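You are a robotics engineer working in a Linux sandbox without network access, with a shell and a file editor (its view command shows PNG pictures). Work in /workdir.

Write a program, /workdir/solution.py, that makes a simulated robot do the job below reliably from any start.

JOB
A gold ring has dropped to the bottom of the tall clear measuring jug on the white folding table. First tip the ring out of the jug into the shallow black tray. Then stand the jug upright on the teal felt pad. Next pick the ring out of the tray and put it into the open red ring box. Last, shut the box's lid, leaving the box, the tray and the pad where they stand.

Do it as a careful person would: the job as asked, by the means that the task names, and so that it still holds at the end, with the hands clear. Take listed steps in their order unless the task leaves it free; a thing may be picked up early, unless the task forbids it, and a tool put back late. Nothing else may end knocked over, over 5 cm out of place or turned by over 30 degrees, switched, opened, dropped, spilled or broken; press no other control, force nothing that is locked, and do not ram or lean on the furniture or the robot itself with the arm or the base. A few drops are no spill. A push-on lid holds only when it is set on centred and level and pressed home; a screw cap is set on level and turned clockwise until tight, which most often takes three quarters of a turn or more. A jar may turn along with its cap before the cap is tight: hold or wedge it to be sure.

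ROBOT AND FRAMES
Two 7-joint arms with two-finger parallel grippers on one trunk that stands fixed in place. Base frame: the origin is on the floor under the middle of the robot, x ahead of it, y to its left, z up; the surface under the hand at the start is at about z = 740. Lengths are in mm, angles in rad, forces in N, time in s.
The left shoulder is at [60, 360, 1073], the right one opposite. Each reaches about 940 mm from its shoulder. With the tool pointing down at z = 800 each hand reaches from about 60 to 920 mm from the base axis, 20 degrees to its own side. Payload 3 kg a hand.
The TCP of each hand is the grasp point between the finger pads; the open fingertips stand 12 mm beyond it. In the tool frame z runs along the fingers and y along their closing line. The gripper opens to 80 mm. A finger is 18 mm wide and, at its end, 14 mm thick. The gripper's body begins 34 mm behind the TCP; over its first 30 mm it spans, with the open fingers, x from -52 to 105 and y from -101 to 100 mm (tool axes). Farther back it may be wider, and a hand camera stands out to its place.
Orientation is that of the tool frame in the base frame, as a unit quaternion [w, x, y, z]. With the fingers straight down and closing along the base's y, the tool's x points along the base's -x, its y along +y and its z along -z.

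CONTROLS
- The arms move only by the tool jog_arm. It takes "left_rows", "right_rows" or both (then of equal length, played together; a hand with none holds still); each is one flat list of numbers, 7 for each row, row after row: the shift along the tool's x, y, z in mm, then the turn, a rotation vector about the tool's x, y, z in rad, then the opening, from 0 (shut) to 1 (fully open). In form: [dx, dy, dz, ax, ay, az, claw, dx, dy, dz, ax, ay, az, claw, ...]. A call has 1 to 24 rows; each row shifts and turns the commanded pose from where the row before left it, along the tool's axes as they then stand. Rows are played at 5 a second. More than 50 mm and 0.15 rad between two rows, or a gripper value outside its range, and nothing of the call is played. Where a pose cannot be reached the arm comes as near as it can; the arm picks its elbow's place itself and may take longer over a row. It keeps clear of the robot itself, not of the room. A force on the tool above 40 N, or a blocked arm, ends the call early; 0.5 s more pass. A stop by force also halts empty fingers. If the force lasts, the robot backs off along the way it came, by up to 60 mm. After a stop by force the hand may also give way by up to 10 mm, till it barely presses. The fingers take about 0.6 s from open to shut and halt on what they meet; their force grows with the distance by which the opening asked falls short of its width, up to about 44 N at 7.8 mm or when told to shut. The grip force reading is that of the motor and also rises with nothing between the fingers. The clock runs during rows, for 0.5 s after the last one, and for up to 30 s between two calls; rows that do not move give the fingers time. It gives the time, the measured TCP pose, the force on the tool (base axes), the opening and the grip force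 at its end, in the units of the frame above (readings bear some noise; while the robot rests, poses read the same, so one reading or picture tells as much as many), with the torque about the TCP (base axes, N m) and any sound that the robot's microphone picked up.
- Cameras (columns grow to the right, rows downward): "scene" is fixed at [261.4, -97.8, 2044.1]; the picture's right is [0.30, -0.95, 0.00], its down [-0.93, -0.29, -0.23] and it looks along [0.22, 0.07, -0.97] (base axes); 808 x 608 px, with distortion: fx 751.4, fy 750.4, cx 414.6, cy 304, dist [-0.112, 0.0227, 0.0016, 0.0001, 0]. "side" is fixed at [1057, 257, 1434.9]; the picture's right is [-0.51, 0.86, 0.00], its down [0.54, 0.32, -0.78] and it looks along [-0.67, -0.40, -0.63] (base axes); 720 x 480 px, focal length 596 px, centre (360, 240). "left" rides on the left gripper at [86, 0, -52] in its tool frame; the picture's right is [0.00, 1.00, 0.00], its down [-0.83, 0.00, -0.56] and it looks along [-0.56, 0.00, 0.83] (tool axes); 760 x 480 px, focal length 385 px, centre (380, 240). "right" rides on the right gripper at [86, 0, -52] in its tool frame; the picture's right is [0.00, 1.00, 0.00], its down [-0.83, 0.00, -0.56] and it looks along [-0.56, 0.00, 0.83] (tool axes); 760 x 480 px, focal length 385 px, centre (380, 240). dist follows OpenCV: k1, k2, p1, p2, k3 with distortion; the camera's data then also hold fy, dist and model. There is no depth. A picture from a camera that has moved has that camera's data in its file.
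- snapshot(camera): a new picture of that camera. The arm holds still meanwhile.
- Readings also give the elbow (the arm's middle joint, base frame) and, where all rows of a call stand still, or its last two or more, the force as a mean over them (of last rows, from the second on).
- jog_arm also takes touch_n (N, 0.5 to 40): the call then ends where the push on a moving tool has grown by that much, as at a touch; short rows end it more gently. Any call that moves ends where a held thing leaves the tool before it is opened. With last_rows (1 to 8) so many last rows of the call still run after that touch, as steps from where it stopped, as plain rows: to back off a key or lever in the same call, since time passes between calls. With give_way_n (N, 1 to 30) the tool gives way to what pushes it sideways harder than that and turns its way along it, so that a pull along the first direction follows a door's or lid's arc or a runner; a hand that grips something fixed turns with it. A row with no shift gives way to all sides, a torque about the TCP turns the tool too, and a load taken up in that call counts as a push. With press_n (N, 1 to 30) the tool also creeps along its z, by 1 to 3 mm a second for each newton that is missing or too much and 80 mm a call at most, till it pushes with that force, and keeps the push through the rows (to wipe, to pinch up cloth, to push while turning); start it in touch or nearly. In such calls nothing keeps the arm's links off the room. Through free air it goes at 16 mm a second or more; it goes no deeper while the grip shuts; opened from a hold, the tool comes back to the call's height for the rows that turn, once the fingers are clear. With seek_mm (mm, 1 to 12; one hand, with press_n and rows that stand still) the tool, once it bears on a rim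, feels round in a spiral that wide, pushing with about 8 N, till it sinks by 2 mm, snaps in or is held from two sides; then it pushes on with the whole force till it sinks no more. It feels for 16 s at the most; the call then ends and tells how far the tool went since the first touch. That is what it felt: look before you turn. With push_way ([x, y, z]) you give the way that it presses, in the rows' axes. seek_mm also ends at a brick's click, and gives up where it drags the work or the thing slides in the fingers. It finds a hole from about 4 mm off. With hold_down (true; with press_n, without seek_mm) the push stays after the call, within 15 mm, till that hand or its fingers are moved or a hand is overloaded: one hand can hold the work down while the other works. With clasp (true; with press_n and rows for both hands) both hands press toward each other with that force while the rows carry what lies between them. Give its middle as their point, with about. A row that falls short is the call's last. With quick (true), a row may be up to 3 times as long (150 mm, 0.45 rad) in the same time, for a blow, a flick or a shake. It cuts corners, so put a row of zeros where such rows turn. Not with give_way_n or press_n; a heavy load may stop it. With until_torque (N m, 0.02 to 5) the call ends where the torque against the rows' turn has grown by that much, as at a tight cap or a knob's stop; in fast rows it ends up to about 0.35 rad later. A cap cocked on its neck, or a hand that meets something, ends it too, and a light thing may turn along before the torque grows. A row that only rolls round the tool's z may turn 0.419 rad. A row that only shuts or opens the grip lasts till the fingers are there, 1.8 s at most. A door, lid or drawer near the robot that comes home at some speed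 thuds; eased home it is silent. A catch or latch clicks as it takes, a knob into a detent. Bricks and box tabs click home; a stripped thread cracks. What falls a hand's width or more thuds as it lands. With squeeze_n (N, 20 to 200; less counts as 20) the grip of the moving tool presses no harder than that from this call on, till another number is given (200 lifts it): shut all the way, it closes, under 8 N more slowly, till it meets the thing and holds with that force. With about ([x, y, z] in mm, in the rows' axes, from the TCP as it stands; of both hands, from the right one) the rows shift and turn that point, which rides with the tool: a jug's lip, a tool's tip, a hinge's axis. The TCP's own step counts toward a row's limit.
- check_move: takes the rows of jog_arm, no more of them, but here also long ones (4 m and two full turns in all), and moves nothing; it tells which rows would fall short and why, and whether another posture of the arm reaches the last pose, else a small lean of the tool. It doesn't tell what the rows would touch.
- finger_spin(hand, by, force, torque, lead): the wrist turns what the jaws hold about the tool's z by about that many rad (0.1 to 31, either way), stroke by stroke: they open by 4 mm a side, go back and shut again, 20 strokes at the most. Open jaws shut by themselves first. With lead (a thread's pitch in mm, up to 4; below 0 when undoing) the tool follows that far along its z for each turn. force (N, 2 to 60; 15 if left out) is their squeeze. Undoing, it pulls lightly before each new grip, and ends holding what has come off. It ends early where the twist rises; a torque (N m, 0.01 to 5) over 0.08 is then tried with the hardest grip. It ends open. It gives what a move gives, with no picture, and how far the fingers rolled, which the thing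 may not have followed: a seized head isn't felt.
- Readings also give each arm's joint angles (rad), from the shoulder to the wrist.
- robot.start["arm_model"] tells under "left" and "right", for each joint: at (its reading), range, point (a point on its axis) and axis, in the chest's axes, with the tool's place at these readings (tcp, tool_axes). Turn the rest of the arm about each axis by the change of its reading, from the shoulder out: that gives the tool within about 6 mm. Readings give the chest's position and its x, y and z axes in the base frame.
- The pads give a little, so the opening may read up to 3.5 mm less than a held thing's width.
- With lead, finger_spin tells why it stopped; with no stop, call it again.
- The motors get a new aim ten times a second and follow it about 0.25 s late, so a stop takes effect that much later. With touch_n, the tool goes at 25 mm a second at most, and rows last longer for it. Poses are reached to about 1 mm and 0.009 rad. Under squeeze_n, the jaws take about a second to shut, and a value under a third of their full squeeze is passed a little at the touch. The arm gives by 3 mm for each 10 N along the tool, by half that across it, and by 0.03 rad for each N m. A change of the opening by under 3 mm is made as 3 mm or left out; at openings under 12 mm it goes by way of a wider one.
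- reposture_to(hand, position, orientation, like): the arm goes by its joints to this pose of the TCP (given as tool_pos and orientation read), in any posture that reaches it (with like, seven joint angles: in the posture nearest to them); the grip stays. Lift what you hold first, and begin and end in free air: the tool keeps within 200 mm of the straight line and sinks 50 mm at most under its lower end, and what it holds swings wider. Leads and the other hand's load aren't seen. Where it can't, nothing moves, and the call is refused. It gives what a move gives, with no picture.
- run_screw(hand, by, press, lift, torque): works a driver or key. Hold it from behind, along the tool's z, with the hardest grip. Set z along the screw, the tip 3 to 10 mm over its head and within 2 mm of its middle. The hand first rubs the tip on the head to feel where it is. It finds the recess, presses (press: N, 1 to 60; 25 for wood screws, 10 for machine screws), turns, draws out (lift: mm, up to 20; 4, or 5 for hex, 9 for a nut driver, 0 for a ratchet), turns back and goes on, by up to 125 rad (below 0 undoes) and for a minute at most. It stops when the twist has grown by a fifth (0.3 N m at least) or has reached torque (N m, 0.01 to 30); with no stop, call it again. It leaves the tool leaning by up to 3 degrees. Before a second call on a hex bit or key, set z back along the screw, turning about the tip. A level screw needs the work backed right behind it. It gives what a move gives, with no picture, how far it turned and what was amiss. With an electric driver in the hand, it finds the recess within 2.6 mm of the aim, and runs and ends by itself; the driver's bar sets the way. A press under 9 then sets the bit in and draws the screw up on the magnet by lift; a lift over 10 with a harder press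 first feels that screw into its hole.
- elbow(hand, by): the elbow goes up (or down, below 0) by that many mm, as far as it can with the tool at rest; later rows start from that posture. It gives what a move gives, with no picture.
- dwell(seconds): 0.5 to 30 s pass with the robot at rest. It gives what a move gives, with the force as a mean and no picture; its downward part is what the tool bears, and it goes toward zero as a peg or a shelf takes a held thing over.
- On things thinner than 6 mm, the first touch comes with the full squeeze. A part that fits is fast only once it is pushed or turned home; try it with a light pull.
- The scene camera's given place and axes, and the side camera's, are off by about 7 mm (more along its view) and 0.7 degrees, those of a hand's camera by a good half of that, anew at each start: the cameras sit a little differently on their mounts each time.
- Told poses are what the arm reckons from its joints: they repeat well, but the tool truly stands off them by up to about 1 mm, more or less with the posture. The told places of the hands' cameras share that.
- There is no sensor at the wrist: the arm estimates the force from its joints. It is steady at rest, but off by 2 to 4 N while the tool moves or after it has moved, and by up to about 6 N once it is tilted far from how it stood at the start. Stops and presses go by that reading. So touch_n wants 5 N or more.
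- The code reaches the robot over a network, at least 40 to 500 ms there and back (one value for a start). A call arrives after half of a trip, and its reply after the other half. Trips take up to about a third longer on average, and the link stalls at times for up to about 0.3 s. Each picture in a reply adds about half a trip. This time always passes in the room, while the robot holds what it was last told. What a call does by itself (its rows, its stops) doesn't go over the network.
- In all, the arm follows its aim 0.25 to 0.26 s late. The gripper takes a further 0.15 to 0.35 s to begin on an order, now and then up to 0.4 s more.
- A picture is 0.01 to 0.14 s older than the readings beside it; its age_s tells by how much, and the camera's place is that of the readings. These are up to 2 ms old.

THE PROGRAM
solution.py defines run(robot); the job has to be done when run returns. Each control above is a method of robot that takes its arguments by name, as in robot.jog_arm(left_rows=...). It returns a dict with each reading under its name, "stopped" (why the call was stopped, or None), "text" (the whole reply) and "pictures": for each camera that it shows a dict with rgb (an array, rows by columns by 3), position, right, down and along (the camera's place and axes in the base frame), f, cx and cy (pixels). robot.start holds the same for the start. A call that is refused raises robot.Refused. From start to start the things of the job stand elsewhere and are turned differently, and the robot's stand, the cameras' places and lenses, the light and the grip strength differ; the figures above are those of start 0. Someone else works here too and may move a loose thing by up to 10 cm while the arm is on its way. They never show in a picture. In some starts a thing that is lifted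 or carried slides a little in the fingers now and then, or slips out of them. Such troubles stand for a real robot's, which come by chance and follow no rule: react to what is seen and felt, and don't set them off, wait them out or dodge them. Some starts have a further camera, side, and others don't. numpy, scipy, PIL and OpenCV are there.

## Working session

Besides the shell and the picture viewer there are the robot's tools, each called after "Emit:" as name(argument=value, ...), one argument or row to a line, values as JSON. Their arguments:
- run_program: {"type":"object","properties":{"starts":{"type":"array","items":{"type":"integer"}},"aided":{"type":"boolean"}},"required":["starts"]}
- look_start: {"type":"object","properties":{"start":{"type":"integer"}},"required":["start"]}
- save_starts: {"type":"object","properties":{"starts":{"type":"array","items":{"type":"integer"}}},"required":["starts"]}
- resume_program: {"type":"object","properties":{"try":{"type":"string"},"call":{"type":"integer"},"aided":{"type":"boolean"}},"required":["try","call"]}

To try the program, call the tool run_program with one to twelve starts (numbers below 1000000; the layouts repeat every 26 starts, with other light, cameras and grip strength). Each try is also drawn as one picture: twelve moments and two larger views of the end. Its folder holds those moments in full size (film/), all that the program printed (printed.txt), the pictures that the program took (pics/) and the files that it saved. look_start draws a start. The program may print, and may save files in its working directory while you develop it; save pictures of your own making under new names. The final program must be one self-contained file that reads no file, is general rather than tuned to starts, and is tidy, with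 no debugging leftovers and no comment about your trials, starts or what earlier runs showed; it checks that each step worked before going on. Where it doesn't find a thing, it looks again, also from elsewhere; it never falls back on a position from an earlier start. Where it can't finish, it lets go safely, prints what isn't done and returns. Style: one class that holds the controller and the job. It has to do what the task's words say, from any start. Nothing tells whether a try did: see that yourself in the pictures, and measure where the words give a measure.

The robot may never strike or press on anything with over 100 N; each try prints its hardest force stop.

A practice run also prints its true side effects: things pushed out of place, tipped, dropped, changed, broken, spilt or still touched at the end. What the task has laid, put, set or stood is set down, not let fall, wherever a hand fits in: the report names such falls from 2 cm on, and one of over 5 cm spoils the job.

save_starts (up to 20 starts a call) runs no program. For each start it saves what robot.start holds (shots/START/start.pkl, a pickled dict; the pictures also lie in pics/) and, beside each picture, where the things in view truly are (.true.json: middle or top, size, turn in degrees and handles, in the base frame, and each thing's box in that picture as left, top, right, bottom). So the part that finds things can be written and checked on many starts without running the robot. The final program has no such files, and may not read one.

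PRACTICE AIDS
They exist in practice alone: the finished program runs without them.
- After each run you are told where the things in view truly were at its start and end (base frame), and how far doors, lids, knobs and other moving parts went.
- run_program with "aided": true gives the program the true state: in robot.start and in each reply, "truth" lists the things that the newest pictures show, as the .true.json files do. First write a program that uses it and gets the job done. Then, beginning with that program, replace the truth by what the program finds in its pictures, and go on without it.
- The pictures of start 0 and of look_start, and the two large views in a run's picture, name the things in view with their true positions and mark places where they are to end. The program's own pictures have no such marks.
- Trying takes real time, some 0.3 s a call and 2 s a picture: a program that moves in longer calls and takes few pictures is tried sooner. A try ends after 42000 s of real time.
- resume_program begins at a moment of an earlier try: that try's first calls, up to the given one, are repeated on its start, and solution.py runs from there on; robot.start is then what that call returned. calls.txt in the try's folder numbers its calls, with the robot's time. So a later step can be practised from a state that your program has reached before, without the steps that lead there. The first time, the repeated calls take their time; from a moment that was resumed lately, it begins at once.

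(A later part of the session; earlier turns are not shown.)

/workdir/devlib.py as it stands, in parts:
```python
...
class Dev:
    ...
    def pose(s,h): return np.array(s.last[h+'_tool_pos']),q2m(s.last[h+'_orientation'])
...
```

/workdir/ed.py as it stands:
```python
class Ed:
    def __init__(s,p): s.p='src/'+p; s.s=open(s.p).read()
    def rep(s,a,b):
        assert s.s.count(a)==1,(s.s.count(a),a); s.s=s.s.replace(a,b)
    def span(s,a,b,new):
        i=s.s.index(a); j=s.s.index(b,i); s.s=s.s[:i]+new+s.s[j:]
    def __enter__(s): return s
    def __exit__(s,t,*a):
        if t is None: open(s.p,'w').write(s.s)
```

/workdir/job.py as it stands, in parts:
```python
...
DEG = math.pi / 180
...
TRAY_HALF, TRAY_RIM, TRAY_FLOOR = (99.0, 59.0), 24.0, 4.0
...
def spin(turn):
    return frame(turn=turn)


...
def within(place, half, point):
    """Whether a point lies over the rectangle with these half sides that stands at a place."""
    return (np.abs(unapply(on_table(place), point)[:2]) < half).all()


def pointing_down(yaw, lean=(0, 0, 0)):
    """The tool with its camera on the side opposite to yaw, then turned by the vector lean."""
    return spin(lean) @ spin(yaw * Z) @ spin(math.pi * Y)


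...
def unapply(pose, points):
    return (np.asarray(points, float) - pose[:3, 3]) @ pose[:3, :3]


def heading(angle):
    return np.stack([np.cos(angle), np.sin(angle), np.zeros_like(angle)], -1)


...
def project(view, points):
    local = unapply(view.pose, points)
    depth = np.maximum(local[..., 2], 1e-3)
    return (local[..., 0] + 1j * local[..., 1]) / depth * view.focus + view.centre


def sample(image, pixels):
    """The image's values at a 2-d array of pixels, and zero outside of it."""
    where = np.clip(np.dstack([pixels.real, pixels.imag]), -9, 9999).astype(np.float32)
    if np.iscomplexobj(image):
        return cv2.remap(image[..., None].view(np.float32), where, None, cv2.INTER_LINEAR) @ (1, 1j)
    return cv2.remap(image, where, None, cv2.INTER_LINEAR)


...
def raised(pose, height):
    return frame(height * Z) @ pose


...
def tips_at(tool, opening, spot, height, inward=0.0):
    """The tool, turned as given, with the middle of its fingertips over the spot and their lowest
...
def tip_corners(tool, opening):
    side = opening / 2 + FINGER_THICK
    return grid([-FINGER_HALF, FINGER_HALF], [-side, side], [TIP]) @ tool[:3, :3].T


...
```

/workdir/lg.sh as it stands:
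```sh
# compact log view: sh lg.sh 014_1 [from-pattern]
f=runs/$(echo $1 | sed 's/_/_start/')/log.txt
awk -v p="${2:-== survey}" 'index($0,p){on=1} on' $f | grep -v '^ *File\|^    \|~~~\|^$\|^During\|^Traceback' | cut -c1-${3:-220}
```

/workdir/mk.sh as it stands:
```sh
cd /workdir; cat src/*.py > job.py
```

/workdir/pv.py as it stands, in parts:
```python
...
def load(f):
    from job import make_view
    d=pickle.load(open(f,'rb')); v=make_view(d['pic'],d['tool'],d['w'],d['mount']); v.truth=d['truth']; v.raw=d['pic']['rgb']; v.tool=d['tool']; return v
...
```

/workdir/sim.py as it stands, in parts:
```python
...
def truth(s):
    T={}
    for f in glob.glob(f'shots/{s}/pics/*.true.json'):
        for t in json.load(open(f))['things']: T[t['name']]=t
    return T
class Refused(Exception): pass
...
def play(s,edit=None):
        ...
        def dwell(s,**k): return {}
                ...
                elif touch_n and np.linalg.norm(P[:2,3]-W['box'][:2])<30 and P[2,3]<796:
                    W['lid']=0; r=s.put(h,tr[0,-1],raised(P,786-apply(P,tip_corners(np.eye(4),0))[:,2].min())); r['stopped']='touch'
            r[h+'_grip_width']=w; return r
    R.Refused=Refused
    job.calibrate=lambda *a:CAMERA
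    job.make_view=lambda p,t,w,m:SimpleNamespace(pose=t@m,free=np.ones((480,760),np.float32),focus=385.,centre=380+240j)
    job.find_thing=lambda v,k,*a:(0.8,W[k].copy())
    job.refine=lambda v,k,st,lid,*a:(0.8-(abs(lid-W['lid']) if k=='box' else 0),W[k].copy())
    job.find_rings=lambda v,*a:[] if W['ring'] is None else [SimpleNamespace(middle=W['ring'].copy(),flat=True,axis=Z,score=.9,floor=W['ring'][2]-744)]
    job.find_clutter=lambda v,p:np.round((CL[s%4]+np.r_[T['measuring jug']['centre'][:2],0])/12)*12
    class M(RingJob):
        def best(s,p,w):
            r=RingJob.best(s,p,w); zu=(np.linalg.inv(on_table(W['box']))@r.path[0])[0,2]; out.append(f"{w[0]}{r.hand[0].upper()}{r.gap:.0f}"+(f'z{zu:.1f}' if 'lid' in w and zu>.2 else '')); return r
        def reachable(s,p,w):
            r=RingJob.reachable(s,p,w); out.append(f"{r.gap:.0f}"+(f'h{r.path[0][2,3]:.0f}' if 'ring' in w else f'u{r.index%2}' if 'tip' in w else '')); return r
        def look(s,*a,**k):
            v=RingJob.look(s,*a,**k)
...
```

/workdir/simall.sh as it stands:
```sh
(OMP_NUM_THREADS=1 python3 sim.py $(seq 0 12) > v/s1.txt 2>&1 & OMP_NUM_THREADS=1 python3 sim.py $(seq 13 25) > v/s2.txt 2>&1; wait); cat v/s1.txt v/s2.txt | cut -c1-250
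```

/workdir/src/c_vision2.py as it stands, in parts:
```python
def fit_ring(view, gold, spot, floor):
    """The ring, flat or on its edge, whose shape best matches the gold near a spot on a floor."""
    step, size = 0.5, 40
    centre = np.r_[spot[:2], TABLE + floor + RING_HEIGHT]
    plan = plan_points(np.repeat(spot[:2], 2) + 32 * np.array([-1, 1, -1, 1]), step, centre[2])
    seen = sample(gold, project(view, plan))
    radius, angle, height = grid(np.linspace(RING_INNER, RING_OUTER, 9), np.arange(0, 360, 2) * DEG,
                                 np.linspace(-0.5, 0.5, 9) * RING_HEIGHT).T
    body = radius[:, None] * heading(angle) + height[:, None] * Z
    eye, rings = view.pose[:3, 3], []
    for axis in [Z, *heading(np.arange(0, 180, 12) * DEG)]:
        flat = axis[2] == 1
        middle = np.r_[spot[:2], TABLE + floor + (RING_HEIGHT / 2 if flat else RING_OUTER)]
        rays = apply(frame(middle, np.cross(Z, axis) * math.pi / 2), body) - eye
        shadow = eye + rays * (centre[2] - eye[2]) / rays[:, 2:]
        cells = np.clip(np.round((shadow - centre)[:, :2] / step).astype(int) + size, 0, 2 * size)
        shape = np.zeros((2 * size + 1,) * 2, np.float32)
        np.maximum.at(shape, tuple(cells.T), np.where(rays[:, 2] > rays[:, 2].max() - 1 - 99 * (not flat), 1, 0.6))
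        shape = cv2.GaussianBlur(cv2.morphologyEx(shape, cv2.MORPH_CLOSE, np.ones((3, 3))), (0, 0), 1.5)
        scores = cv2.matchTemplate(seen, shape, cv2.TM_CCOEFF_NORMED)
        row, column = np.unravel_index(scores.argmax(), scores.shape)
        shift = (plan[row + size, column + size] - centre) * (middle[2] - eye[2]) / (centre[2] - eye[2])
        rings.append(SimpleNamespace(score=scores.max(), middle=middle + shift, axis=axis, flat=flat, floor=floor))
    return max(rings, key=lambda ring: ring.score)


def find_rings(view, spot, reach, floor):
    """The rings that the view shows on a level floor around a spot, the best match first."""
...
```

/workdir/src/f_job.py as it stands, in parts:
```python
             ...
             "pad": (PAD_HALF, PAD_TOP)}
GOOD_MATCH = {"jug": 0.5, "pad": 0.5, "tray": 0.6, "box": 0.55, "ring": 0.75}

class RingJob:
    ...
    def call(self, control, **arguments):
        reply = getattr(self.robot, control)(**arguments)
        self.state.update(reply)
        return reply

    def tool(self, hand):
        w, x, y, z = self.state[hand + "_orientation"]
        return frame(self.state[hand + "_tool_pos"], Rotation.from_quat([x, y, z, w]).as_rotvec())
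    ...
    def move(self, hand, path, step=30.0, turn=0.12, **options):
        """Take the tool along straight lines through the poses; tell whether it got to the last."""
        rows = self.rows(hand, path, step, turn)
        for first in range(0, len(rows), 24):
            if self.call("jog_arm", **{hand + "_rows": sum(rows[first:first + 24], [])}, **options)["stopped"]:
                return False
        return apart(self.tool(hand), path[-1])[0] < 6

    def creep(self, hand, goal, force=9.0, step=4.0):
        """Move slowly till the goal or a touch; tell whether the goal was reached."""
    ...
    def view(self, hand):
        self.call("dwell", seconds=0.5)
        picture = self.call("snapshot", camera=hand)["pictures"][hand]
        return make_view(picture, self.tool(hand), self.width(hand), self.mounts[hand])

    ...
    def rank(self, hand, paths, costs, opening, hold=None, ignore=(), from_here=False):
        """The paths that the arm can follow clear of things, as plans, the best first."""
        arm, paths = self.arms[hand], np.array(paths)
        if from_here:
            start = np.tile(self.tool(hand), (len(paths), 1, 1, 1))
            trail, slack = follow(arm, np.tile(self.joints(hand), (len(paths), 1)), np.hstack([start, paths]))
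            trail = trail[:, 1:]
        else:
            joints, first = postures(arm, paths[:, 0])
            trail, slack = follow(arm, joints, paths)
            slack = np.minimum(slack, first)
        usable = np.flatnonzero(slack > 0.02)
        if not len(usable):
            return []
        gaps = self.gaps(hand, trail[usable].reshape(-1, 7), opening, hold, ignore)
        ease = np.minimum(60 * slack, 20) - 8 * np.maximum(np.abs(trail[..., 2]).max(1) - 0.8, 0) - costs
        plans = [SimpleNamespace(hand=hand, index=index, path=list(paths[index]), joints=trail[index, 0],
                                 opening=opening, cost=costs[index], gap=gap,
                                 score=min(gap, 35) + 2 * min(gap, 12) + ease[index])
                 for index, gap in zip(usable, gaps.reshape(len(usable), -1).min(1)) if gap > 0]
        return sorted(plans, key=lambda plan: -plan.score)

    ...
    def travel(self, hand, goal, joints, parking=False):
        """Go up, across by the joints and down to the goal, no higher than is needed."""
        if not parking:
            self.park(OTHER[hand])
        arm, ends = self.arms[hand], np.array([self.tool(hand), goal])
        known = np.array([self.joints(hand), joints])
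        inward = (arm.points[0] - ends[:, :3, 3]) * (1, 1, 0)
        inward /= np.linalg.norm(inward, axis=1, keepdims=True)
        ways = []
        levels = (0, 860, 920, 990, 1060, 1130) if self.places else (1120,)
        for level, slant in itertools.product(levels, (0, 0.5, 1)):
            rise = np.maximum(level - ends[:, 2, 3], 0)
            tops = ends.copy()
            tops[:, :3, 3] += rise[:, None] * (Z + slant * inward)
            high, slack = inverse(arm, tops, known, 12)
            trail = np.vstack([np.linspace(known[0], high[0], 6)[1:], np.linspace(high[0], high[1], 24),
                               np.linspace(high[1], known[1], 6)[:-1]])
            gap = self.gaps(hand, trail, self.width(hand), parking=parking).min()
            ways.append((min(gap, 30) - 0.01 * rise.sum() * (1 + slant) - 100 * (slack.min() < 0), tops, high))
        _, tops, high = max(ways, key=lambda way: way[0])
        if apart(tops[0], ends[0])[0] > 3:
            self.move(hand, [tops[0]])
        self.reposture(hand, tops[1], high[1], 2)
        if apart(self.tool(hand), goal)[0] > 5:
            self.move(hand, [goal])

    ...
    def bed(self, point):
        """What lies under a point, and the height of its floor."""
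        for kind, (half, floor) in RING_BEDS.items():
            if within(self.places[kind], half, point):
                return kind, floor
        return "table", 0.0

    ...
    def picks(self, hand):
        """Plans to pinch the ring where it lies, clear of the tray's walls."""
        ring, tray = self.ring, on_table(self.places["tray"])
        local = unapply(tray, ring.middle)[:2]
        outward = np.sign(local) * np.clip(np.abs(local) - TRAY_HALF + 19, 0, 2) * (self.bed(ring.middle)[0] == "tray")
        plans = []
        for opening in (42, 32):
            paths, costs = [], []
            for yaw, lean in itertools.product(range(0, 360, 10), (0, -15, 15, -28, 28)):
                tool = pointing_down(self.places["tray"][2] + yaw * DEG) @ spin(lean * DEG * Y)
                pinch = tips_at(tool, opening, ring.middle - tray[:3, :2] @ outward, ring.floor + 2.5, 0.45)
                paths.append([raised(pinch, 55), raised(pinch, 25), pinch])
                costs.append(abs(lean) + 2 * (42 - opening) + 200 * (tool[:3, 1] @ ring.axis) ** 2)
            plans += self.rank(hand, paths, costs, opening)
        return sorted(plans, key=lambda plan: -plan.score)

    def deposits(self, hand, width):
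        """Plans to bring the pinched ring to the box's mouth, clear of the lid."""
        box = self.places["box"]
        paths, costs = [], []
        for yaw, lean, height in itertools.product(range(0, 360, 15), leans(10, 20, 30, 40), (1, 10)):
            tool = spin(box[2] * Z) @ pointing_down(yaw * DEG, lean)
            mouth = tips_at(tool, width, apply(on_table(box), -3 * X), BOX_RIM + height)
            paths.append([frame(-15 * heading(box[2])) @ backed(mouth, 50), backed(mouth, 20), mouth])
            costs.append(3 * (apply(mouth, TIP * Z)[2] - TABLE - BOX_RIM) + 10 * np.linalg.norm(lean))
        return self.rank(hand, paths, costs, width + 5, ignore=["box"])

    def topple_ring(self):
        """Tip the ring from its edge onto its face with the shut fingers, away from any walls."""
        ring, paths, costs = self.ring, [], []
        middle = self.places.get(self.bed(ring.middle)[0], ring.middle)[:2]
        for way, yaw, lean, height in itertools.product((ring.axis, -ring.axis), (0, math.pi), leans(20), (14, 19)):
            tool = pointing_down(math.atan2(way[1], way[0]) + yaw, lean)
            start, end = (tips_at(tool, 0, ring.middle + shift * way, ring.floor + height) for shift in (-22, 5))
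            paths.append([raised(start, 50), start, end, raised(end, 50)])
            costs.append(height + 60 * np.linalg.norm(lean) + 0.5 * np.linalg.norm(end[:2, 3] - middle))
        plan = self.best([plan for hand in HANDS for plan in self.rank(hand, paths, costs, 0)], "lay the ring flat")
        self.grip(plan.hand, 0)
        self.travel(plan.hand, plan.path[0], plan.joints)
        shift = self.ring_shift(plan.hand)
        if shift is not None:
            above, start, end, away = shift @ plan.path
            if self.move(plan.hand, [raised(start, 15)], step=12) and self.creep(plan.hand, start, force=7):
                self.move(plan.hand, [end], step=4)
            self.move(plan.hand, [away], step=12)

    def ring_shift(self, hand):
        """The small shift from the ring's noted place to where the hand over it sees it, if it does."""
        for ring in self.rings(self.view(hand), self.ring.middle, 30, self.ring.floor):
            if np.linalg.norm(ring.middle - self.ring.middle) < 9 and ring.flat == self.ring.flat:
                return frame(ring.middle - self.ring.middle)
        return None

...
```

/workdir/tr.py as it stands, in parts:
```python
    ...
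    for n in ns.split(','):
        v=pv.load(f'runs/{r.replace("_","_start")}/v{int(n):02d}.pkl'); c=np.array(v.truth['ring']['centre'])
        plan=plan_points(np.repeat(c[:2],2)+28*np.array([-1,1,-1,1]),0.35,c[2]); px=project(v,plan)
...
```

Emit:
run_program(
  starts=[46,47,50,52,57,58,59,61,62,63,65,70],
  aided=true,
)

```text
start 46: the program ran to its end; ended at 755 s after 419 calls; force stops 0; side effects: none; picture: runs/021_start46/film.png
truly, at the start (base frame, mm): measuring jug middle [680.0, 115.0, 800.0], turned -90.0 degrees; parts tray middle [580.0, -311.0, 752.0], turned 88.0 degrees; felt sleeve middle [545.0, 100.0, 743.0], turned -90.0 degrees; ring middle [677.0, 130.0, 748.0], turned -90.0 degrees; ring box middle [814.0, 55.0, 754.0], turned 135.0 degrees; ring box lid middle [782.0, 23.0, 798.0], turned to 100.0 degrees (shut 0.0, open 100.0)
truly, at the end (base frame, mm): measuring jug middle [548.0, 84.0, 806.0], turned -90.0 degrees; parts tray middle [587.0, -327.0, 752.0], turned 78.0 degrees; felt sleeve middle [545.0, 100.0, 743.0], turned -90.0 degrees; ring middle [864.0, -368.0, 745.0], turned 105.0 degrees; ring box middle [850.0, 87.0, 754.0], turned 109.0 degrees; ring box lid middle [830.0, 81.0, 799.0], turned to 55.4 degrees (shut 0.0, open 100.0)
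truly, parts that move: ring box lid turns from 0 (shut) to 100 (open) degrees: 100 at the start, 55.4 to 100 on the way, 55.4 at the end; powder compact lid turns from 0 (shut) to 115 (open) degrees: -0 at the start, -0 to -0 on the way, -0 at the end
Held up: the box can't be found
Held up: the box can't be found
Held up: there is no clear way to lay the ring flat
Held up: the box can't be found
Not done: put the ring into the box; shut the lid; see that the jug still stands on the pad

start 47: the program ran to its end; ended at 345 s after 143 calls; force stops 0; side effects: none; picture: runs/021_start47/film.png
truly, at the start (base frame, mm): measuring jug middle [630.0, 165.0, 800.0], turned -90.0 degrees; parts tray middle [544.0, -55.0, 752.0], turned 138.0 degrees; felt sleeve middle [495.0, 150.0, 743.0], turned -90.0 degrees; ring middle [627.0, 180.0, 748.0], turned -90.0 degrees; ring box middle [803.0, 108.0, 754.0], turned -20.0 degrees; ring box lid middle [819.0, 150.0, 798.0], turned to 100.0 degrees (shut 0.0, open 100.0)
truly, at the end (base frame, mm): measuring jug middle [505.0, 135.0, 806.0], turned -60.0 degrees; parts tray middle [544.0, -55.0, 752.0], turned 138.0 degrees; felt sleeve middle [495.0, 150.0, 743.0], turned -90.0 degrees; ring middle [804.0, 110.0, 755.0], turned -35.0 degrees; ring box middle [801.0, 109.0, 754.0], turned -20.0 degrees; ring box lid middle [801.0, 109.0, 777.0], turned to -0.0 degrees (shut 0.0, open 100.0)
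truly, parts that move: ring box lid turns from 0 (shut) to 100 (open) degrees: 100 at the start, -0 to 100 on the way, -0 at the end; powder compact lid turns from 0 (shut) to 115 (open) degrees: -0 at the start, -0 to -0 on the way, -0 at the end
The job is done.

start 50: the program ran to its end; ended at 318 s after 150 calls; force stops 0; side effects: none; picture: runs/021_start50/film.png
truly, at the start (base frame, mm): measuring jug middle [630.0, 115.0, 800.0], turned -90.0 degrees; parts tray middle [544.0, -111.0, 752.0], turned -60.0 degrees; felt sleeve middle [495.0, 100.0, 743.0], turned -90.0 degrees; ring middle [627.0, 130.0, 748.0], turned -90.0 degrees; ring box middle [712.0, -95.0, 754.0], turned 178.0 degrees; ring box lid middle [710.0, -140.0, 798.0], turned to 100.0 degrees (shut 0.0, open 100.0); open wax tin middle [820.0, 165.0, 747.0], turned -90.0 degrees; foundation bottle cap middle [900.0, 5.0, 828.0], turned -90.0 degrees; wax sponge middle [920.0, 175.0, 753.0]
truly, at the end (base frame, mm): measuring jug middle [496.0, 85.0, 806.0], turned -75.0 degrees; parts tray middle [544.0, -111.0, 752.0], turned -60.0 degrees; felt sleeve middle [495.0, 100.0, 743.0], turned -90.0 degrees; ring middle [710.0, -92.0, 756.0], turned -137.0 degrees; ring box middle [711.0, -94.0, 754.0], turned 178.0 degrees; ring box lid middle [711.0, -94.0, 777.0], turned to -0.0 degrees (shut 0.0, open 100.0)
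truly, parts that move: ring box lid turns from 0 (shut) to 100 (open) degrees: 100 at the start, -0 to 100 on the way, -0 at the end; powder compact lid turns from 0 (shut) to 115 (open) degrees: -0 at the start, -0 to -0 on the way, -0 at the end
The job is done.

start 52: the program ran to its end; ended at 249 s after 122 calls; force stops 0; side effects: none; picture: runs/021_start52/film.png
truly, at the start (base frame, mm): measuring jug middle [630.0, 115.0, 800.0], turned -90.0 degrees; parts tray middle [536.0, -158.0, 752.0], turned -162.0 degrees; felt sleeve middle [495.0, 100.0, 743.0], turned -90.0 degrees; ring middle [627.0, 130.0, 748.0], turned -90.0 degrees; ring box middle [727.0, -148.0, 754.0], turned -61.0 degrees; ring box lid middle [766.0, -126.0, 798.0], turned to 100.0 degrees (shut 0.0, open 100.0); open wax tin middle [820.0, 165.0, 747.0], turned -90.0 degrees; polishing cloth middle [755.0, -413.0, 741.0], its own corners [[683.0, -213.0, 741.0], [700.0, -610.0, 742.0], [818.0, -611.0, 741.0], [801.0, -214.0, 741.0]], 100% lying open; foundation bottle cap middle [900.0, 5.0, 828.0], turned -90.0 degrees
truly, at the end (base frame, mm): measuring jug middle [493.0, 93.0, 806.0], turned -105.0 degrees; parts tray middle [536.0, -158.0, 752.0], turned -162.0 degrees; felt sleeve middle [495.0, 100.0, 743.0], turned -90.0 degrees; ring middle [717.0, -153.0, 755.0], turned -42.0 degrees; ring box middle [726.0, -149.0, 754.0], turned -61.0 degrees; ring box lid middle [726.0, -149.0, 777.0], turned to -0.0 degrees (shut 0.0, open 100.0); tall chest second right drawer middle [430.0, 984.0, 1011.0], slid to 0.0 (shut 0.0, open 281.0)
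truly, parts that move: ring box lid turns from 0 (shut) to 100 (open) degrees: 100 at the start, -0 to 100 on the way, -0 at the end; tall chest second right drawer slides from 0 (shut) to 281 (open) mm: 0 at the start, 0 to 0 on the way, 0 at the end; powder compact lid turns from 0 (shut) to 115 (open) degrees: -0 at the start, -0 to -0 on the way, -0 at the end
The job is done.

start 57: the program ran to its end; ended at 258 s after 137 calls; force stops 0; side effects: none; picture: runs/021_start57/film.png
truly, at the start (base frame, mm): measuring jug middle [580.0, 65.0, 800.0], turned -90.0 degrees; parts tray middle [466.0, -252.0, 752.0], turned 72.0 degrees; felt sleeve middle [445.0, 50.0, 743.0], turned -90.0 degrees; ring middle [577.0, 80.0, 748.0], turned -90.0 degrees; ring box middle [664.0, -216.0, 754.0], turned -73.0 degrees; ring box lid middle [707.0, -203.0, 798.0], turned to 100.0 degrees (shut 0.0, open 100.0); open wax tin middle [770.0, 115.0, 747.0], turned -90.0 degrees; wax sponge middle [870.0, 125.0, 753.0]; foundation bottle cap middle [850.0, -45.0, 828.0], turned -90.0 degrees; foundation bottle middle [850.0, -45.0, 787.0], turned -90.0 degrees; polishing cloth middle [705.0, -463.0, 741.0], its own corners [[633.0, -263.0, 741.0], [650.0, -660.0, 742.0], [769.0, -661.0, 741.0], [751.0, -264.0, 741.0]], 100% lying open; round bag middle [830.0, -335.0, 829.0], turned -80.0 degrees
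truly, at the end (base frame, mm): measuring jug middle [445.0, 33.0, 806.0], turned -90.0 degrees; parts tray middle [466.0, -252.0, 752.0], turned 72.0 degrees; felt sleeve middle [445.0, 50.0, 743.0], turned -90.0 degrees; ring middle [482.0, -256.0, 757.0], turned -154.0 degrees; ring box middle [664.0, -216.0, 754.0], turned -73.0 degrees; ring box lid middle [707.0, -203.0, 798.0], turned to 100.0 degrees (shut 0.0, open 100.0)
truly, parts that move: ring box lid turns from 0 (shut) to 100 (open) degrees: 100 at the start, 100 to 100 on the way, 100 at the end; powder compact lid turns from 0 (shut) to 115 (open) degrees: -0 at the start, -0 to -0 on the way, -0 at the end
Not done: put the ring into the box; shut the lid; see that the jug still stands on the pad

start 58: the program ran to its end; ended at 248 s after 119 calls; force stops 0; side effects: none; picture: runs/021_start58/film.png
truly, at the start (base frame, mm): measuring jug middle [630.0, 165.0, 800.0], turned -90.0 degrees; parts tray middle [624.0, -36.0, 752.0], turned 172.0 degrees; felt sleeve middle [495.0, 150.0, 743.0], turned -90.0 degrees; ring middle [627.0, 180.0, 748.0], turned -90.0 degrees; ring box middle [811.0, 109.0, 754.0], turned -169.0 degrees; ring box lid middle [819.0, 64.0, 798.0], turned to 100.0 degrees (shut 0.0, open 100.0); open wax tin middle [820.0, 215.0, 747.0], turned -90.0 degrees
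truly, at the end (base frame, mm): measuring jug middle [499.0, 135.0, 806.0], turned -60.0 degrees; parts tray middle [624.0, -36.0, 752.0], turned 172.0 degrees; felt sleeve middle [495.0, 150.0, 743.0], turned -90.0 degrees; ring middle [810.0, 114.0, 755.0], turned 44.0 degrees; ring box middle [812.0, 108.0, 754.0], turned -169.0 degrees; ring box lid middle [812.0, 108.0, 777.0], turned to -0.0 degrees (shut 0.0, open 100.0)
truly, parts that move: ring box lid turns from 0 (shut) to 100 (open) degrees: 100 at the start, -0 to 100 on the way, -0 at the end; powder compact lid turns from 0 (shut) to 115 (open) degrees: -0 at the start, -0 to -0 on the way, -0 at the end
The job is done.

start 59: the program ran to its end; ended at 290 s after 120 calls; force stops 0; side effects: none; picture: runs/021_start59/film.png
truly, at the start (base frame, mm): measuring jug middle [630.0, 115.0, 800.0], turned -90.0 degrees; parts tray middle [566.0, -161.0, 752.0], turned 86.0 degrees; felt sleeve middle [480.0, 78.0, 743.0], turned 170.0 degrees; ring middle [627.0, 130.0, 748.0], turned -90.0 degrees; ring box middle [714.0, -64.0, 754.0], turned -134.0 degrees; ring box lid middle [746.0, -96.0, 798.0], turned to 100.0 degrees (shut 0.0, open 100.0); open wax tin middle [820.0, 165.0, 747.0], turned -90.0 degrees; round bag middle [880.0, -286.0, 829.0], turned -80.0 degrees; polishing cloth middle [755.0, -413.0, 741.0], its own corners [[683.0, -213.0, 741.0], [700.0, -610.0, 742.0], [818.0, -611.0, 741.0], [801.0, -214.0, 741.0]], 100% lying open; suede bag middle [906.0, -141.0, 879.0], turned -150.0 degrees
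truly, at the end (base frame, mm): measuring jug middle [479.0, 65.0, 806.0], turned -90.0 degrees; parts tray middle [566.0, -161.0, 752.0], turned 86.0 degrees; felt sleeve middle [480.0, 78.0, 743.0], turned 170.0 degrees; ring middle [706.0, -60.0, 756.0], turned 16.0 degrees; ring box middle [713.0, -65.0, 754.0], turned -135.0 degrees; ring box lid middle [713.0, -65.0, 777.0], turned to -0.0 degrees (shut 0.0, open 100.0)
truly, parts that move: ring box lid turns from 0 (shut) to 100 (open) degrees: 100 at the start, -0 to 100 on the way, -0 at the end; powder compact lid turns from 0 (shut) to 115 (open) degrees: -0 at the start, -0 to -0 on the way, -0 at the end
The job is done.

start 61: the program ran to its end; ended at 281 s after 139 calls; force stops 0; side effects: none; picture: runs/021_start61/film.png
truly, at the start (base frame, mm): measuring jug middle [630.0, 65.0, 800.0], turned -90.0 degrees; parts tray middle [511.0, -247.0, 752.0], turned -118.0 degrees; felt sleeve middle [495.0, 50.0, 743.0], turned -90.0 degrees; ring middle [627.0, 80.0, 748.0], turned -90.0 degrees; ring box middle [692.0, -114.0, 754.0], turned 67.0 degrees; ring box lid middle [650.0, -97.0, 798.0], turned to 100.0 degrees (shut 0.0, open 100.0); open wax tin middle [820.0, 115.0, 747.0], turned -90.0 degrees
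truly, at the end (base frame, mm): measuring jug middle [494.0, 60.0, 806.0], turned 90.0 degrees; parts tray middle [511.0, -247.0, 752.0], turned -118.0 degrees; felt sleeve middle [495.0, 50.0, 743.0], turned -90.0 degrees; ring middle [696.0, -114.0, 755.0], turned -82.0 degrees; ring box middle [691.0, -113.0, 754.0], turned 67.0 degrees; ring box lid middle [691.0, -113.0, 777.0], turned to -0.0 degrees (shut 0.0, open 100.0)
truly, parts that move: ring box lid turns from 0 (shut) to 100 (open) degrees: 100 at the start, -0 to 100 on the way, -0 at the end; powder compact lid turns from 0 (shut) to 115 (open) degrees: -0 at the start, -0 to -0 on the way, -0 at the end
The job is done.

start 62: the program ran to its end; ended at 266 s after 117 calls; force stops 0; side effects: none; picture: runs/021_start62/film.png
truly, at the start (base frame, mm): measuring jug middle [630.0, 115.0, 800.0], turned -90.0 degrees; parts tray middle [529.0, -109.0, 752.0], turned 175.0 degrees; felt sleeve middle [495.0, 100.0, 743.0], turned -90.0 degrees; ring middle [627.0, 130.0, 748.0], turned -90.0 degrees; ring box middle [760.0, 30.0, 754.0], turned 96.0 degrees; ring box lid middle [715.0, 25.0, 798.0], turned to 100.0 degrees (shut 0.0, open 100.0)
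truly, at the end (base frame, mm): measuring jug middle [506.0, 86.0, 806.0], turned -45.0 degrees; parts tray middle [529.0, -109.0, 752.0], turned 175.0 degrees; felt sleeve middle [495.0, 100.0, 743.0], turned -90.0 degrees; ring middle [763.0, 28.0, 756.0], turned -173.0 degrees; ring box middle [760.0, 29.0, 754.0], turned 97.0 degrees; ring box lid middle [761.0, 29.0, 777.0], turned to -0.0 degrees (shut 0.0, open 100.0)
truly, parts that move: ring box lid turns from 0 (shut) to 100 (open) degrees: 100 at the start, -0 to 100 on the way, -0 at the end; powder compact lid turns from 0 (shut) to 115 (open) degrees: -0 at the start, -0 to -0 on the way, -0 at the end
The job is done.

start 63: the program ran to its end; ended at 242 s after 118 calls; force stops 0; side effects: none; picture: runs/021_start63/film.png
truly, at the start (base frame, mm): measuring jug middle [680.0, 115.0, 800.0], turned -90.0 degrees; parts tray middle [590.0, -212.0, 752.0], turned 129.0 degrees; felt sleeve middle [545.0, 57.0, 743.0], turned -4.0 degrees; ring middle [677.0, 130.0, 748.0], turned -90.0 degrees; ring box middle [773.0, -160.0, 754.0], turned 75.0 degrees; ring box lid middle [729.0, -149.0, 798.0], turned to 100.0 degrees (shut 0.0, open 100.0); open wax tin middle [870.0, 165.0, 747.0], turned -90.0 degrees
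truly, at the end (base frame, mm): measuring jug middle [542.0, 44.0, 806.0], turned -90.0 degrees; parts tray middle [590.0, -212.0, 752.0], turned 129.0 degrees; felt sleeve middle [545.0, 57.0, 743.0], turned -4.0 degrees; ring middle [771.0, -158.0, 756.0], turned -135.0 degrees; ring box middle [772.0, -159.0, 754.0], turned 76.0 degrees; ring box lid middle [772.0, -159.0, 777.0], turned to -0.0 degrees (shut 0.0, open 100.0)
truly, parts that move: ring box lid turns from 0 (shut) to 100 (open) degrees: 100 at the start, -0 to 100 on the way, -0 at the end; powder compact lid turns from 0 (shut) to 115 (open) degrees: -0 at the start, -0 to -0 on the way, -0 at the end
The job is done.

start 65: the program ran to its end; ended at 235 s after 118 calls; force stops 0; side effects: none; picture: runs/021_start65/film.png
truly, at the start (base frame, mm): measuring jug middle [630.0, 65.0, 800.0], turned -90.0 degrees; parts tray middle [551.0, -292.0, 752.0], turned 81.0 degrees; felt sleeve middle [495.0, 50.0, 743.0], turned -90.0 degrees; ring middle [627.0, 80.0, 748.0], turned -90.0 degrees; ring box middle [802.0, 23.0, 754.0], turned -69.0 degrees; ring box lid middle [844.0, 39.0, 798.0], turned to 100.0 degrees (shut 0.0, open 100.0); open wax tin middle [820.0, 115.0, 747.0], turned -90.0 degrees
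truly, at the end (base frame, mm): measuring jug middle [492.0, 39.0, 806.0], turned -105.0 degrees; parts tray middle [551.0, -292.0, 752.0], turned 81.0 degrees; felt sleeve middle [495.0, 50.0, 743.0], turned -90.0 degrees; ring middle [798.0, 11.0, 756.0], turned 120.0 degrees; ring box middle [803.0, 27.0, 754.0], turned -69.0 degrees; ring box lid middle [803.0, 26.0, 777.0], turned to -0.0 degrees (shut 0.0, open 100.0)
truly, parts that move: ring box lid turns from 0 (shut) to 100 (open) degrees: 100 at the start, -0 to 100 on the way, -0 at the end; powder compact lid turns from 0 (shut) to 115 (open) degrees: -0 at the start, -0 to -0 on the way, -0 at the end
The job is done.

start 70: the program ran to its end; ended at 255 s after 120 calls; force stops 0; side effects: none; picture: runs/021_start70/film.png
truly, at the start (base frame, mm): measuring jug middle [630.0, 165.0, 800.0], turned -90.0 degrees; parts tray middle [531.0, -112.0, 752.0], turned 22.0 degrees; felt sleeve middle [495.0, 150.0, 743.0], turned -90.0 degrees; ring middle [627.0, 180.0, 748.0], turned -90.0 degrees; ring box middle [699.0, -43.0, 754.0], turned -94.0 degrees; ring box lid middle [744.0, -46.0, 798.0], turned to 100.0 degrees (shut 0.0, open 100.0); round bag middle [880.0, -236.0, 829.0], turned -80.0 degrees; polishing cloth middle [755.0, -363.0, 741.0], its own corners [[683.0, -163.0, 741.0], [700.0, -560.0, 742.0], [818.0, -561.0, 741.0], [801.0, -164.0, 741.0]], 100% lying open; suede bag middle [906.0, -91.0, 879.0], turned -150.0 degrees; foundation bottle cap middle [900.0, 55.0, 828.0], turned -90.0 degrees; open wax tin middle [820.0, 215.0, 747.0], turned -90.0 degrees
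truly, at the end (base frame, mm): measuring jug middle [490.0, 137.0, 806.0], turned -105.0 degrees; parts tray middle [531.0, -112.0, 752.0], turned 22.0 degrees; felt sleeve middle [495.0, 150.0, 743.0], turned -90.0 degrees; ring middle [695.0, -43.0, 755.0], turned 70.0 degrees; ring box middle [699.0, -44.0, 754.0], turned -94.0 degrees; ring box lid middle [699.0, -44.0, 777.0], turned to -0.0 degrees (shut 0.0, open 100.0)
truly, parts that move: ring box lid turns from 0 (shut) to 100 (open) degrees: 100 at the start, -0 to 100 on the way, -0 at the end; powder compact lid turns from 0 (shut) to 115 (open) degrees: -0 at the start, -0 to -0 on the way, -0 at the end
The job is done.
```

```bash
cd /workdir && python3 sm.py 021 | cut -c1-420
```

```text
46 L20 ring(16,44) tray[586, -311, 752, 88, 0]@90 tray[584, -313, 770, 86, 17]@91 tray[583, -316, 752, 85, 0]@93 box?0.37/13 box?0.30/35 box?0.45/7 box?0.28/3 box?0.20/341 box?0.47/11 box?0.36/12 box?0.22/267 box?0.34/15 box?0.35/2 box?0.22/488 box?0.17/417 box?0.24/683 box?0.23/629 PRINT Held up: the box can't be found jug?0.38/260 jug?0.34/3 jug?0.45/2 t=755 g into the box; shut the lid; see that the jug still stan
47 L21 ring(20,-2) SLIP@78 box_ring:False@90 L L t=345 The job is done.
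50 L24 SLIP@41 empty_jug:False@46 SLIP@56 empty_jug:False@61 ring(-15,9) L L jug?0.49/2 t=318 The job is done.
52 L0 ring(6,10) L L t=248 The job is done.
57 L5 ring(4,-15)UP take_ring:False@76 box_ring:False@76 take_ring:False@86 box_ring:False@86 take_ring:False@96 box_ring:False@96 take_ring:False@106 box_ring:False@106 take_ring:False@116 box_ring:False@116 take_ring:False@126 box_ring:False@126 take_ring:False@136 box_ring:False@136 t=258 g into the box; shut the lid; see that the jug still stands on the pad
58 L6 tray?0.74/4 ring(-19,4) pad?0.70/4 L L t=248 The job is done.
59 L7 ring(-22,30) L L t=290 The job is done.
61 L9 ring(7,24) L L t=281 The job is done.
62 L10 ring(-9,11) L L t=266 The job is done.
63 L11 ring(-5,2) L L t=242 The job is done.
65 L13 ring(18,10) L L t=235 The job is done.
70 L18 ring(45,-16) L L t=255 The job is done.
```

```bash
cd /workdir && sh lg.sh 021_46 "== stand_jug" 210 | head -34; echo ------; sh lg.sh 021_57 "== stand_jug" 190 | head -24
```

```text
   == stand_jug True t=150 cpu=27 call=79
80 152s rep r [535.6, -232.7, 1028.5] w 59.8 Fz 0.0
   v20 tray 0.79 err [-0.6, 1.8, 0.5]
   v20 rings [(0.89, 'F', [-2.3, 2.6, 1.0])]
   plan pick up the ring: left #91 gap 9 score 53 q [0.9, 1.1, 0.1, 1.1, 0.2, 0.8, -0.8]
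83 158s jog l [380.2, 559.8, 1150.2] w 42.0 Fz -2.1
84 160s rep r [379.7, -560.4, 1149.9] w 59.8 Fz -0.6
85 164s rep l [537.8, -296.3, 815.3] w 42.0 Fz -1.6
   v21 rings [(0.82, 'F', [-1.2, 3.5, 1.0])]
88 167s jog l [538.9, -296.5, 785.8] w 42.0 Fz -1.2
89 169s jog l [538.8, -295.1, 760.1] w 42.0 Fz -0.6
90 174s jog l [538.8, -294.8, 759.6] w 23.1 Fz -1.1 tray[586, -311, 752, 88, 0] ring[542, -299, 747, -152, 175]
91 176s jog l [538.8, -294.5, 796.1] w 23.8 Fz -2.9 tray[584, -313, 770, 86, 17] ring[542, -299, 783, -152, 173]
   == take_ring True t=176 cpu=31 call=91
   plan bring the ring to the box: left #1054 gap 17 score 30 q [0.1, 1.2, 0.2, 1.0, 0.6, 1.0, 1.4]
   plan bring the ring to the box: left #31 gap 15 score 3
93 184s jog l [826.1, 89.9, 836.9] w 0.0 Fz -0.7 tray[583, -316, 752, 85, 0] ring[620, -367, 747, 105, 175] box[850, 87, 754, 109, 0] lid[830, 81, 799, 55, 0]
94 186s rep l [744.1, 15.3, 988.4] w 0.0 Fz -2.6
   v22 box 0.37 err [-13.4, -2.6, 177.0]
97 193s rep l [814.4, 145.4, 1058.5] w 0.0 Fz -1.8
   v23 box 0.30 err [34.8, 17.8, 5.7]
100 199s rep l [379.8, 559.5, 1150.1] w 0.0 Fz -1.7
101 203s rep r [670.9, 101.2, 1031.1] w 59.8 Fz -0.9
   v24 box 0.45 err [0.4, -7.4, -16.2]
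104 208s rep r [773.7, 35.5, 1058.6] w 59.8 Fz -1.2
   v25 box 0.28 err [2.8, 1.8, -0.7]
107 212s rep r [482.1, 55.0, 1058.3] w 59.8 Fz -1.7
   v26 box 0.20 err [-341.0, 10.8, -17.7]
110 217s rep r [559.8, -60.3, 1058.8] w 59.8 Fz -0.1
   v27 box 0.47 err [11.0, 10.8, 14.3]
113 222s rep r [772.5, 98.1, 1058.7] w 59.8 Fz -1.5
   v28 box 0.36 err [-11.6, -3.8, -173.1]
116 227s rep r [637.9, -355.6, 1058.6] w 59.8 Fz 1.3
   v29 box 0.22 err [-266.6, -98.2, 74.3]
------
   == stand_jug True t=139 cpu=24 call=68
69 142s rep l [374.1, -253.7, 1028.1] w 79.9 Fz 0.9
   v16 tray 0.80 err [-1.6, 2.4, -0.3]
   v16 rings [(0.87, 'U', [-2.8, 2.2, -1.4])]
   plan lay the ring flat: right #36 gap 39 score 55 q [0.3, 0.2, 0.0, 2.6, 0.0, 0.3, 1.3]
72 145s jog r [380.1, -559.8, 1150.4] w 0.0 Fz -0.6
73 150s rep l [379.5, 559.5, 1150.3] w 79.9 Fz -1.3
74 153s rep r [468.6, -234.6, 820.3] w 0.0 Fz -0.3
   v17 rings [(0.8, 'F', [1.2, -2.9, -9.0])]
   == take_ring False t=154 cpu=26 call=76
   == box_ring False t=154 cpu=26 call=76
77 157s rep r [464.7, -340.8, 1028.5] w 0.0 Fz -1.0
   v18 tray 0.80 err [-0.2, 0.8, -0.5]
   v18 rings []
80 163s rep r [415.9, -164.4, 1098.3] w 0.0 Fz -1.0
   v19 tray 0.77 err [1.2, -0.4, -0.5]
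   v19 rings [(0.91, 'U', [-0.5, -1.6, -1.4])]
   plan lay the ring flat: right #36 gap 39 score 55 q [0.3, 0.2, 0.0, 2.6, 0.0, 0.3, 1.3]
83 166s jog r [416.0, -164.5, 1098.2] w 0.0 Fz -1.1
84 170s rep r [470.5, -238.8, 819.8] w 0.0 Fz -1.1
   v20 rings [(0.8, 'F', [1.5, -3.2, -9.0])]
   == take_ring False t=171 cpu=28 call=86
   == box_ring False t=171 cpu=28 call=86
87 174s rep r [467.2, -343.9, 1029.3] w 0.0 Fz -0.6
```

```bash
cd /workdir && grep -B3 -A4 "left the tool" runs/021_start50/log.txt runs/021_start47/log.txt -h | cut -c1-190
```

```text
39 77s jog r [629.4, 36.6, 845.2] w 21.8 Fz 1.2
   == take_jug True t=77 cpu=19 call=39
   plan tip the jug over the tray: right #29 gap 43 score 84
41 80s jog r [627.0, 13.9, 889.6] w 0.0 Fz -0.6 jug[629, 110, 800, -90, 0] ring[624, 129, 748, -63, 0] STOP stopped in row 5 (right hand): the held thing left the tool; the commanded pose is
42 81s jog r [627.1, 13.5, 889.4] w 66.3 Fz -0.5
43 83s jog r [626.4, -36.4, 938.9] w 66.3 Fz -0.4
44 86s rep r [541.2, 107.5, 1078.9] w 66.3 Fz -1.2
   v12 jug 0.63 err [-0.2, -1.4, 0.5]
--
54 111s jog r [628.1, 31.3, 845.3] w 21.8 Fz 1.4
   == take_jug True t=111 cpu=25 call=54
   plan tip the jug over the tray: right #29 gap 44 score 84
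56 113s jog r [626.0, 7.5, 889.6] w 0.0 Fz -0.1 jug[630, 100, 800, -93, 0] ring[626, 123, 748, -63, 0] STOP stopped in row 5 (right hand): the held thing left the tool; the commanded pose is
57 115s jog r [626.0, 7.3, 889.4] w 65.6 Fz 0.1
58 116s jog r [625.9, -42.1, 938.3] w 65.6 Fz 1.3
59 120s rep r [540.6, 101.5, 1078.7] w 65.6 Fz 0.4
   v14 jug 0.58 err [-0.8, -1.8, -0.9]
--
75 188s jog r [531.0, -40.5, 783.5] w 41.8 Fz 0.5
76 191s jog r [531.3, -40.5, 757.9] w 41.8 Fz 1.6
77 193s jog r [531.5, -40.5, 758.2] w 25.3 Fz 1.2 ring[531, -39, 748, -82, 0]
78 195s jog r [530.3, -40.4, 797.0] w 20.7 Fz -0.9 ring[550, -37, 749, -175, 171] STOP stopped in row 4 (right hand): the held thing left the tool; the commanded pose is now the
   == take_ring True t=195 cpu=29 call=78
   plan bring the ring to the box: right #654 gap 17 score 34 q [0.7, 1.0, -0.1, 1.4, -0.1, 0.0, -2.9]
   plan bring the ring to the box: right #0 gap 17 score 26
80 203s jog r [762.0, 73.1, 822.5] w 0.0 Fz 1.8
```

```bash
cd /workdir && cat > crop.py <<'EOF'
"""crops around the true ring: python3 crop.py 021_57:16,17 ..."""
import sys,cv2,numpy as np; from pv import load; from job import *
ims=[]
for a in sys.argv[1:]:
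    r,ns=a.split(':')
    for n in ns.split(','):
        v=load(f'runs/{r.replace("_","_start")}/v{int(n):02d}.pkl'); c=np.array(v.truth['ring']['centre']); p=project(v,c); s=int(30*v.focus/np.linalg.norm(c-v.pose[:3,3]))
        im=cv2.resize(cv2.getRectSubPix(v.raw,(2*s,2*s),(p.real,p.imag)),(200,200),interpolation=cv2.INTER_CUBIC)[...,::-1].copy(); cv2.putText(im,f'{r}:{n}',(3,14),0,0.5,(0,255,255),1); ims.append(im)
while len(ims)%5: ims.append(ims[0]*0)
cv2.imwrite('v/a.png',np.vstack([np.hstack(ims[i:i+5]) for i in range(0,len(ims),5)]))
EOF
grep -h "rings \[" runs/021_start47/log.txt | head -4; python3 crop.py 021_57:16,17,18,19 021_46:20,21 021_47:16,17 021_58:16,17
```

```text
   v13 rings [(0.88, 'F', [2.9, 1.6, 0.0])]
   v16 rings [(0.9, 'F', [2.0, 0.3, 0.0])]
   v17 rings [(0.92, 'F', [3.0, -1.1, 0.0])]
   v18 rings []
```

View /workdir/v/a.png

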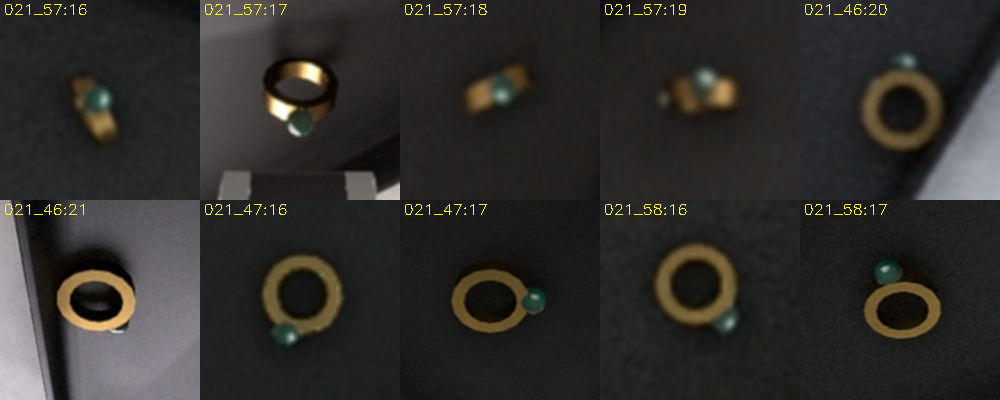

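```bash
cd /workdir && python3 - <<'EOF'
from ed import Ed
with Ed('c_vision2.py') as e:
    e.rep('''    return max(rings, key=lambda ring: ring.score)

''','''    ring = max(rings, key=lambda ring: ring.score)
    ways = heading(np.arange(0, 360, 10) * DEG)
    green = sample(view.rgb[..., 1] - view.rgb[..., 0], project(view, ring.middle + ways[:, None] * [[13], [14.5]]))
    ring.gem = ways[green.sum(1).argmax()]
    return ring

''')
    e.rep('''whose shape best matches the gold near a spot on a floor."""''','''whose shape best matches the gold near a spot on a floor,
    with the way in which its green gem points."""''')
with Ed('f_job.py') as e:
    e.rep('"ring": 0.75}','"ring": 0.68}')
    e.rep('''        self.state.update(reply)
        return reply
''','''        self.state.update(reply)
        if "left the tool" in (reply.get("stopped") or ""):
            self.state.update(self.robot.dwell(seconds=1.5))  # the fingers shut, what fell comes to rest
        return reply
''')
    e.rep('''            trail = trail[:, 1:]
''','''            steps = np.linspace(trail[:, :-1], trail[:, 1:], 5)[1:]
            trail = steps.transpose(1, 2, 0, 3).reshape(len(paths), -1, 7)
''')
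    e.rep("np.linspace(high[0], high[1], 24),","np.linspace(high[0], high[1], 60),")
    e.span('        plans = []\n        for opening in (42, 32):','    def deposits','''        plans = []
        for opening in (42, 32):
            paths, costs = [], []
            for yaw, lean in itertools.product(range(0, 360, 10), (0, -15, 15, -28, 28)):
                tool = pointing_down(self.places["tray"][2] + yaw * DEG) @ spin(lean * DEG * Y)
                pinch = tips_at(tool, opening, ring.middle - tray[:3, :2] @ outward, ring.floor + 2.5, 0.45)
                tips = pinch[:3, 3] + tip_corners(tool, opening)
                if all(within(self.places["tray"], TRAY_HALF, tip) == inside for tip in tips):
                    paths.append([raised(pinch, 55), raised(pinch, 25), pinch])
                    costs.append(abs(lean) + 2 * (42 - opening) + 25 * (abs(tool[:3, 1] @ ring.gem) > 0.55))
            plans += self.rank(hand, paths, costs, opening) if paths else []
        return plans

''')
    e.rep('''        local = unapply(tray, ring.middle)[:2]
''','''        local, inside = unapply(tray, ring.middle)[:2], self.bed(ring.middle)[0] == "tray"
''')
    e.rep(''' * (self.bed(ring.middle)[0] == "tray")''',' * inside')
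    e.rep('"""Plans to pinch the ring where it lies, clear of the tray\'s walls."""','"""Plans to pinch the flat ring beside its gem, with no wall of the tray between the fingers."""')
    e.span('''        shift = self.ring_shift(plan.hand)
        if shift is not None:''','    def ring_shift','''        _, start, end, away = plan.path
        if self.move(plan.hand, [raised(start, 20)], step=12) and self.creep(plan.hand, start, force=7):
            self.move(plan.hand, [end], step=4)
        self.move(plan.hand, [away], step=12)

''')
    e.rep(" and ring.flat == self.ring.flat:"," and ring.flat:")
s=open('sim.py').read()
s=s.replace("flat=True,axis=Z,","flat=True,axis=Z,gem=X,")
open('sim.py','w').write(s)
EOF
sh mk.sh; python3 - <<'EOF'
import numpy as np,job; from pv import load; from job import *
job.GOOD_MATCH['ring']=0.3
for r,ns in(('021_start57',(16,17,18,19)),('021_start46',(20,21)),('021_start47',(16,17)),('021_start58',(16,17))):
    for n in ns:
        v=load(f'runs/{r}/v{n}.pkl'); c=np.array(v.truth['ring']['centre'])
        print(r,n,[(round(float(x.score),2),x.flat,round(math.atan2(x.gem[1],x.gem[0])/DEG)) for x in find_rings(v,c,40,4)],v.truth['ring']['yaw'],v.truth['ring']['tilt'])
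EOF
sh simall.sh
```

```text
021_start57 16 [(0.86, np.False_, -40)] -154.0 90
021_start57 17 [(0.8, np.True_, -50)] -154.0 90
021_start57 18 [] -154.0 90
021_start57 19 [(0.91, np.False_, -120)] -154.0 90
021_start46 20 [(0.89, np.True_, -60)] -153.0 175
021_start46 21 [(0.82, np.True_, 0)] -153.0 175
021_start47 16 [(0.89, np.True_, -170)] -83.0 0
021_start47 17 [(0.93, np.True_, 180)] -83.0 0
021_start58 16 [(0.91, np.True_, -110)] 161.0 175
021_start58 17 [(0.88, np.True_, -100)] 161.0 175
0 tR39 41u1 45 pR27 bR31 31h797 sR23 sR35
1 tR37 34u1 50 pR27 bR9 9h867 sR50 sR49
2 tR39 41u1 50 pR27 bR13 14h797 sR33 sR32
3 tR27 30u1 43 pR27 bR21 21h797 sL50 sR50
4 tR39 41u1 43 pR27 bR31 31h797 sR46z0.2 sL36z0.2
5 tR39 41u1 43 pR27 bR31 31h797 sR8 sR35
6 tR35 35u1 43 pL18 bL31 21h797 sL37 sL42z0.2
7 tR39 43u1 44 pL27 bL21 21h797 sR28 sR38
8 tR35 36u1 45 pL17 bL31 31h797 sL39z0.5 sL37z0.3
9 tR27 30u1 41 pR27 bR12 12h797 sR40 sR50
10 tR32 35u1 43 pL11 bL10 10h867 sL45 sL39
11 tR43 42u1 44 pR27 bR4 4h867 sR32 sR32
12 tR36 39u1 44 pL27 bL31 21h797 sR43 sR37
13 tR39 43u1 45 pR27 bR31 31h797 sL50 sL37z0.2
14 tR36 35u1 44 pL27 bL4 4h797 sL35 sL28
15 tR31 34u1 44 pL27 bL13 14h797 sL48 sL37
16 tR35 35u1 44 pL27 bL1 0h867 sL41 sL32
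17 tR29 29u1 45 pR27 bR17 17h797 sR33 sR34
18 tR35 35u1 45 pL27 bL31 28h797 sR15 sL33
19 tR37 39u1 29 pR27 bR9 15h797 sR50 sR50
20 tR35 38u1 45 pL11 bL17 sL50 sL49
21 tR37 36u1 42 pR25 bR17 17h867 sL34 sL36
22 tR38 38u1 45 pL27 bL21 17h797 sL31 sR35
23 tR39 37u1 44 pL27 bL31 31h797 sL50 sL44
24 tR39 42u1 45 pL19 bL26 14h797 sR50 sR50
25 tR38 37u1 44 pR27 bR31 30h797 sR18 sR37
```

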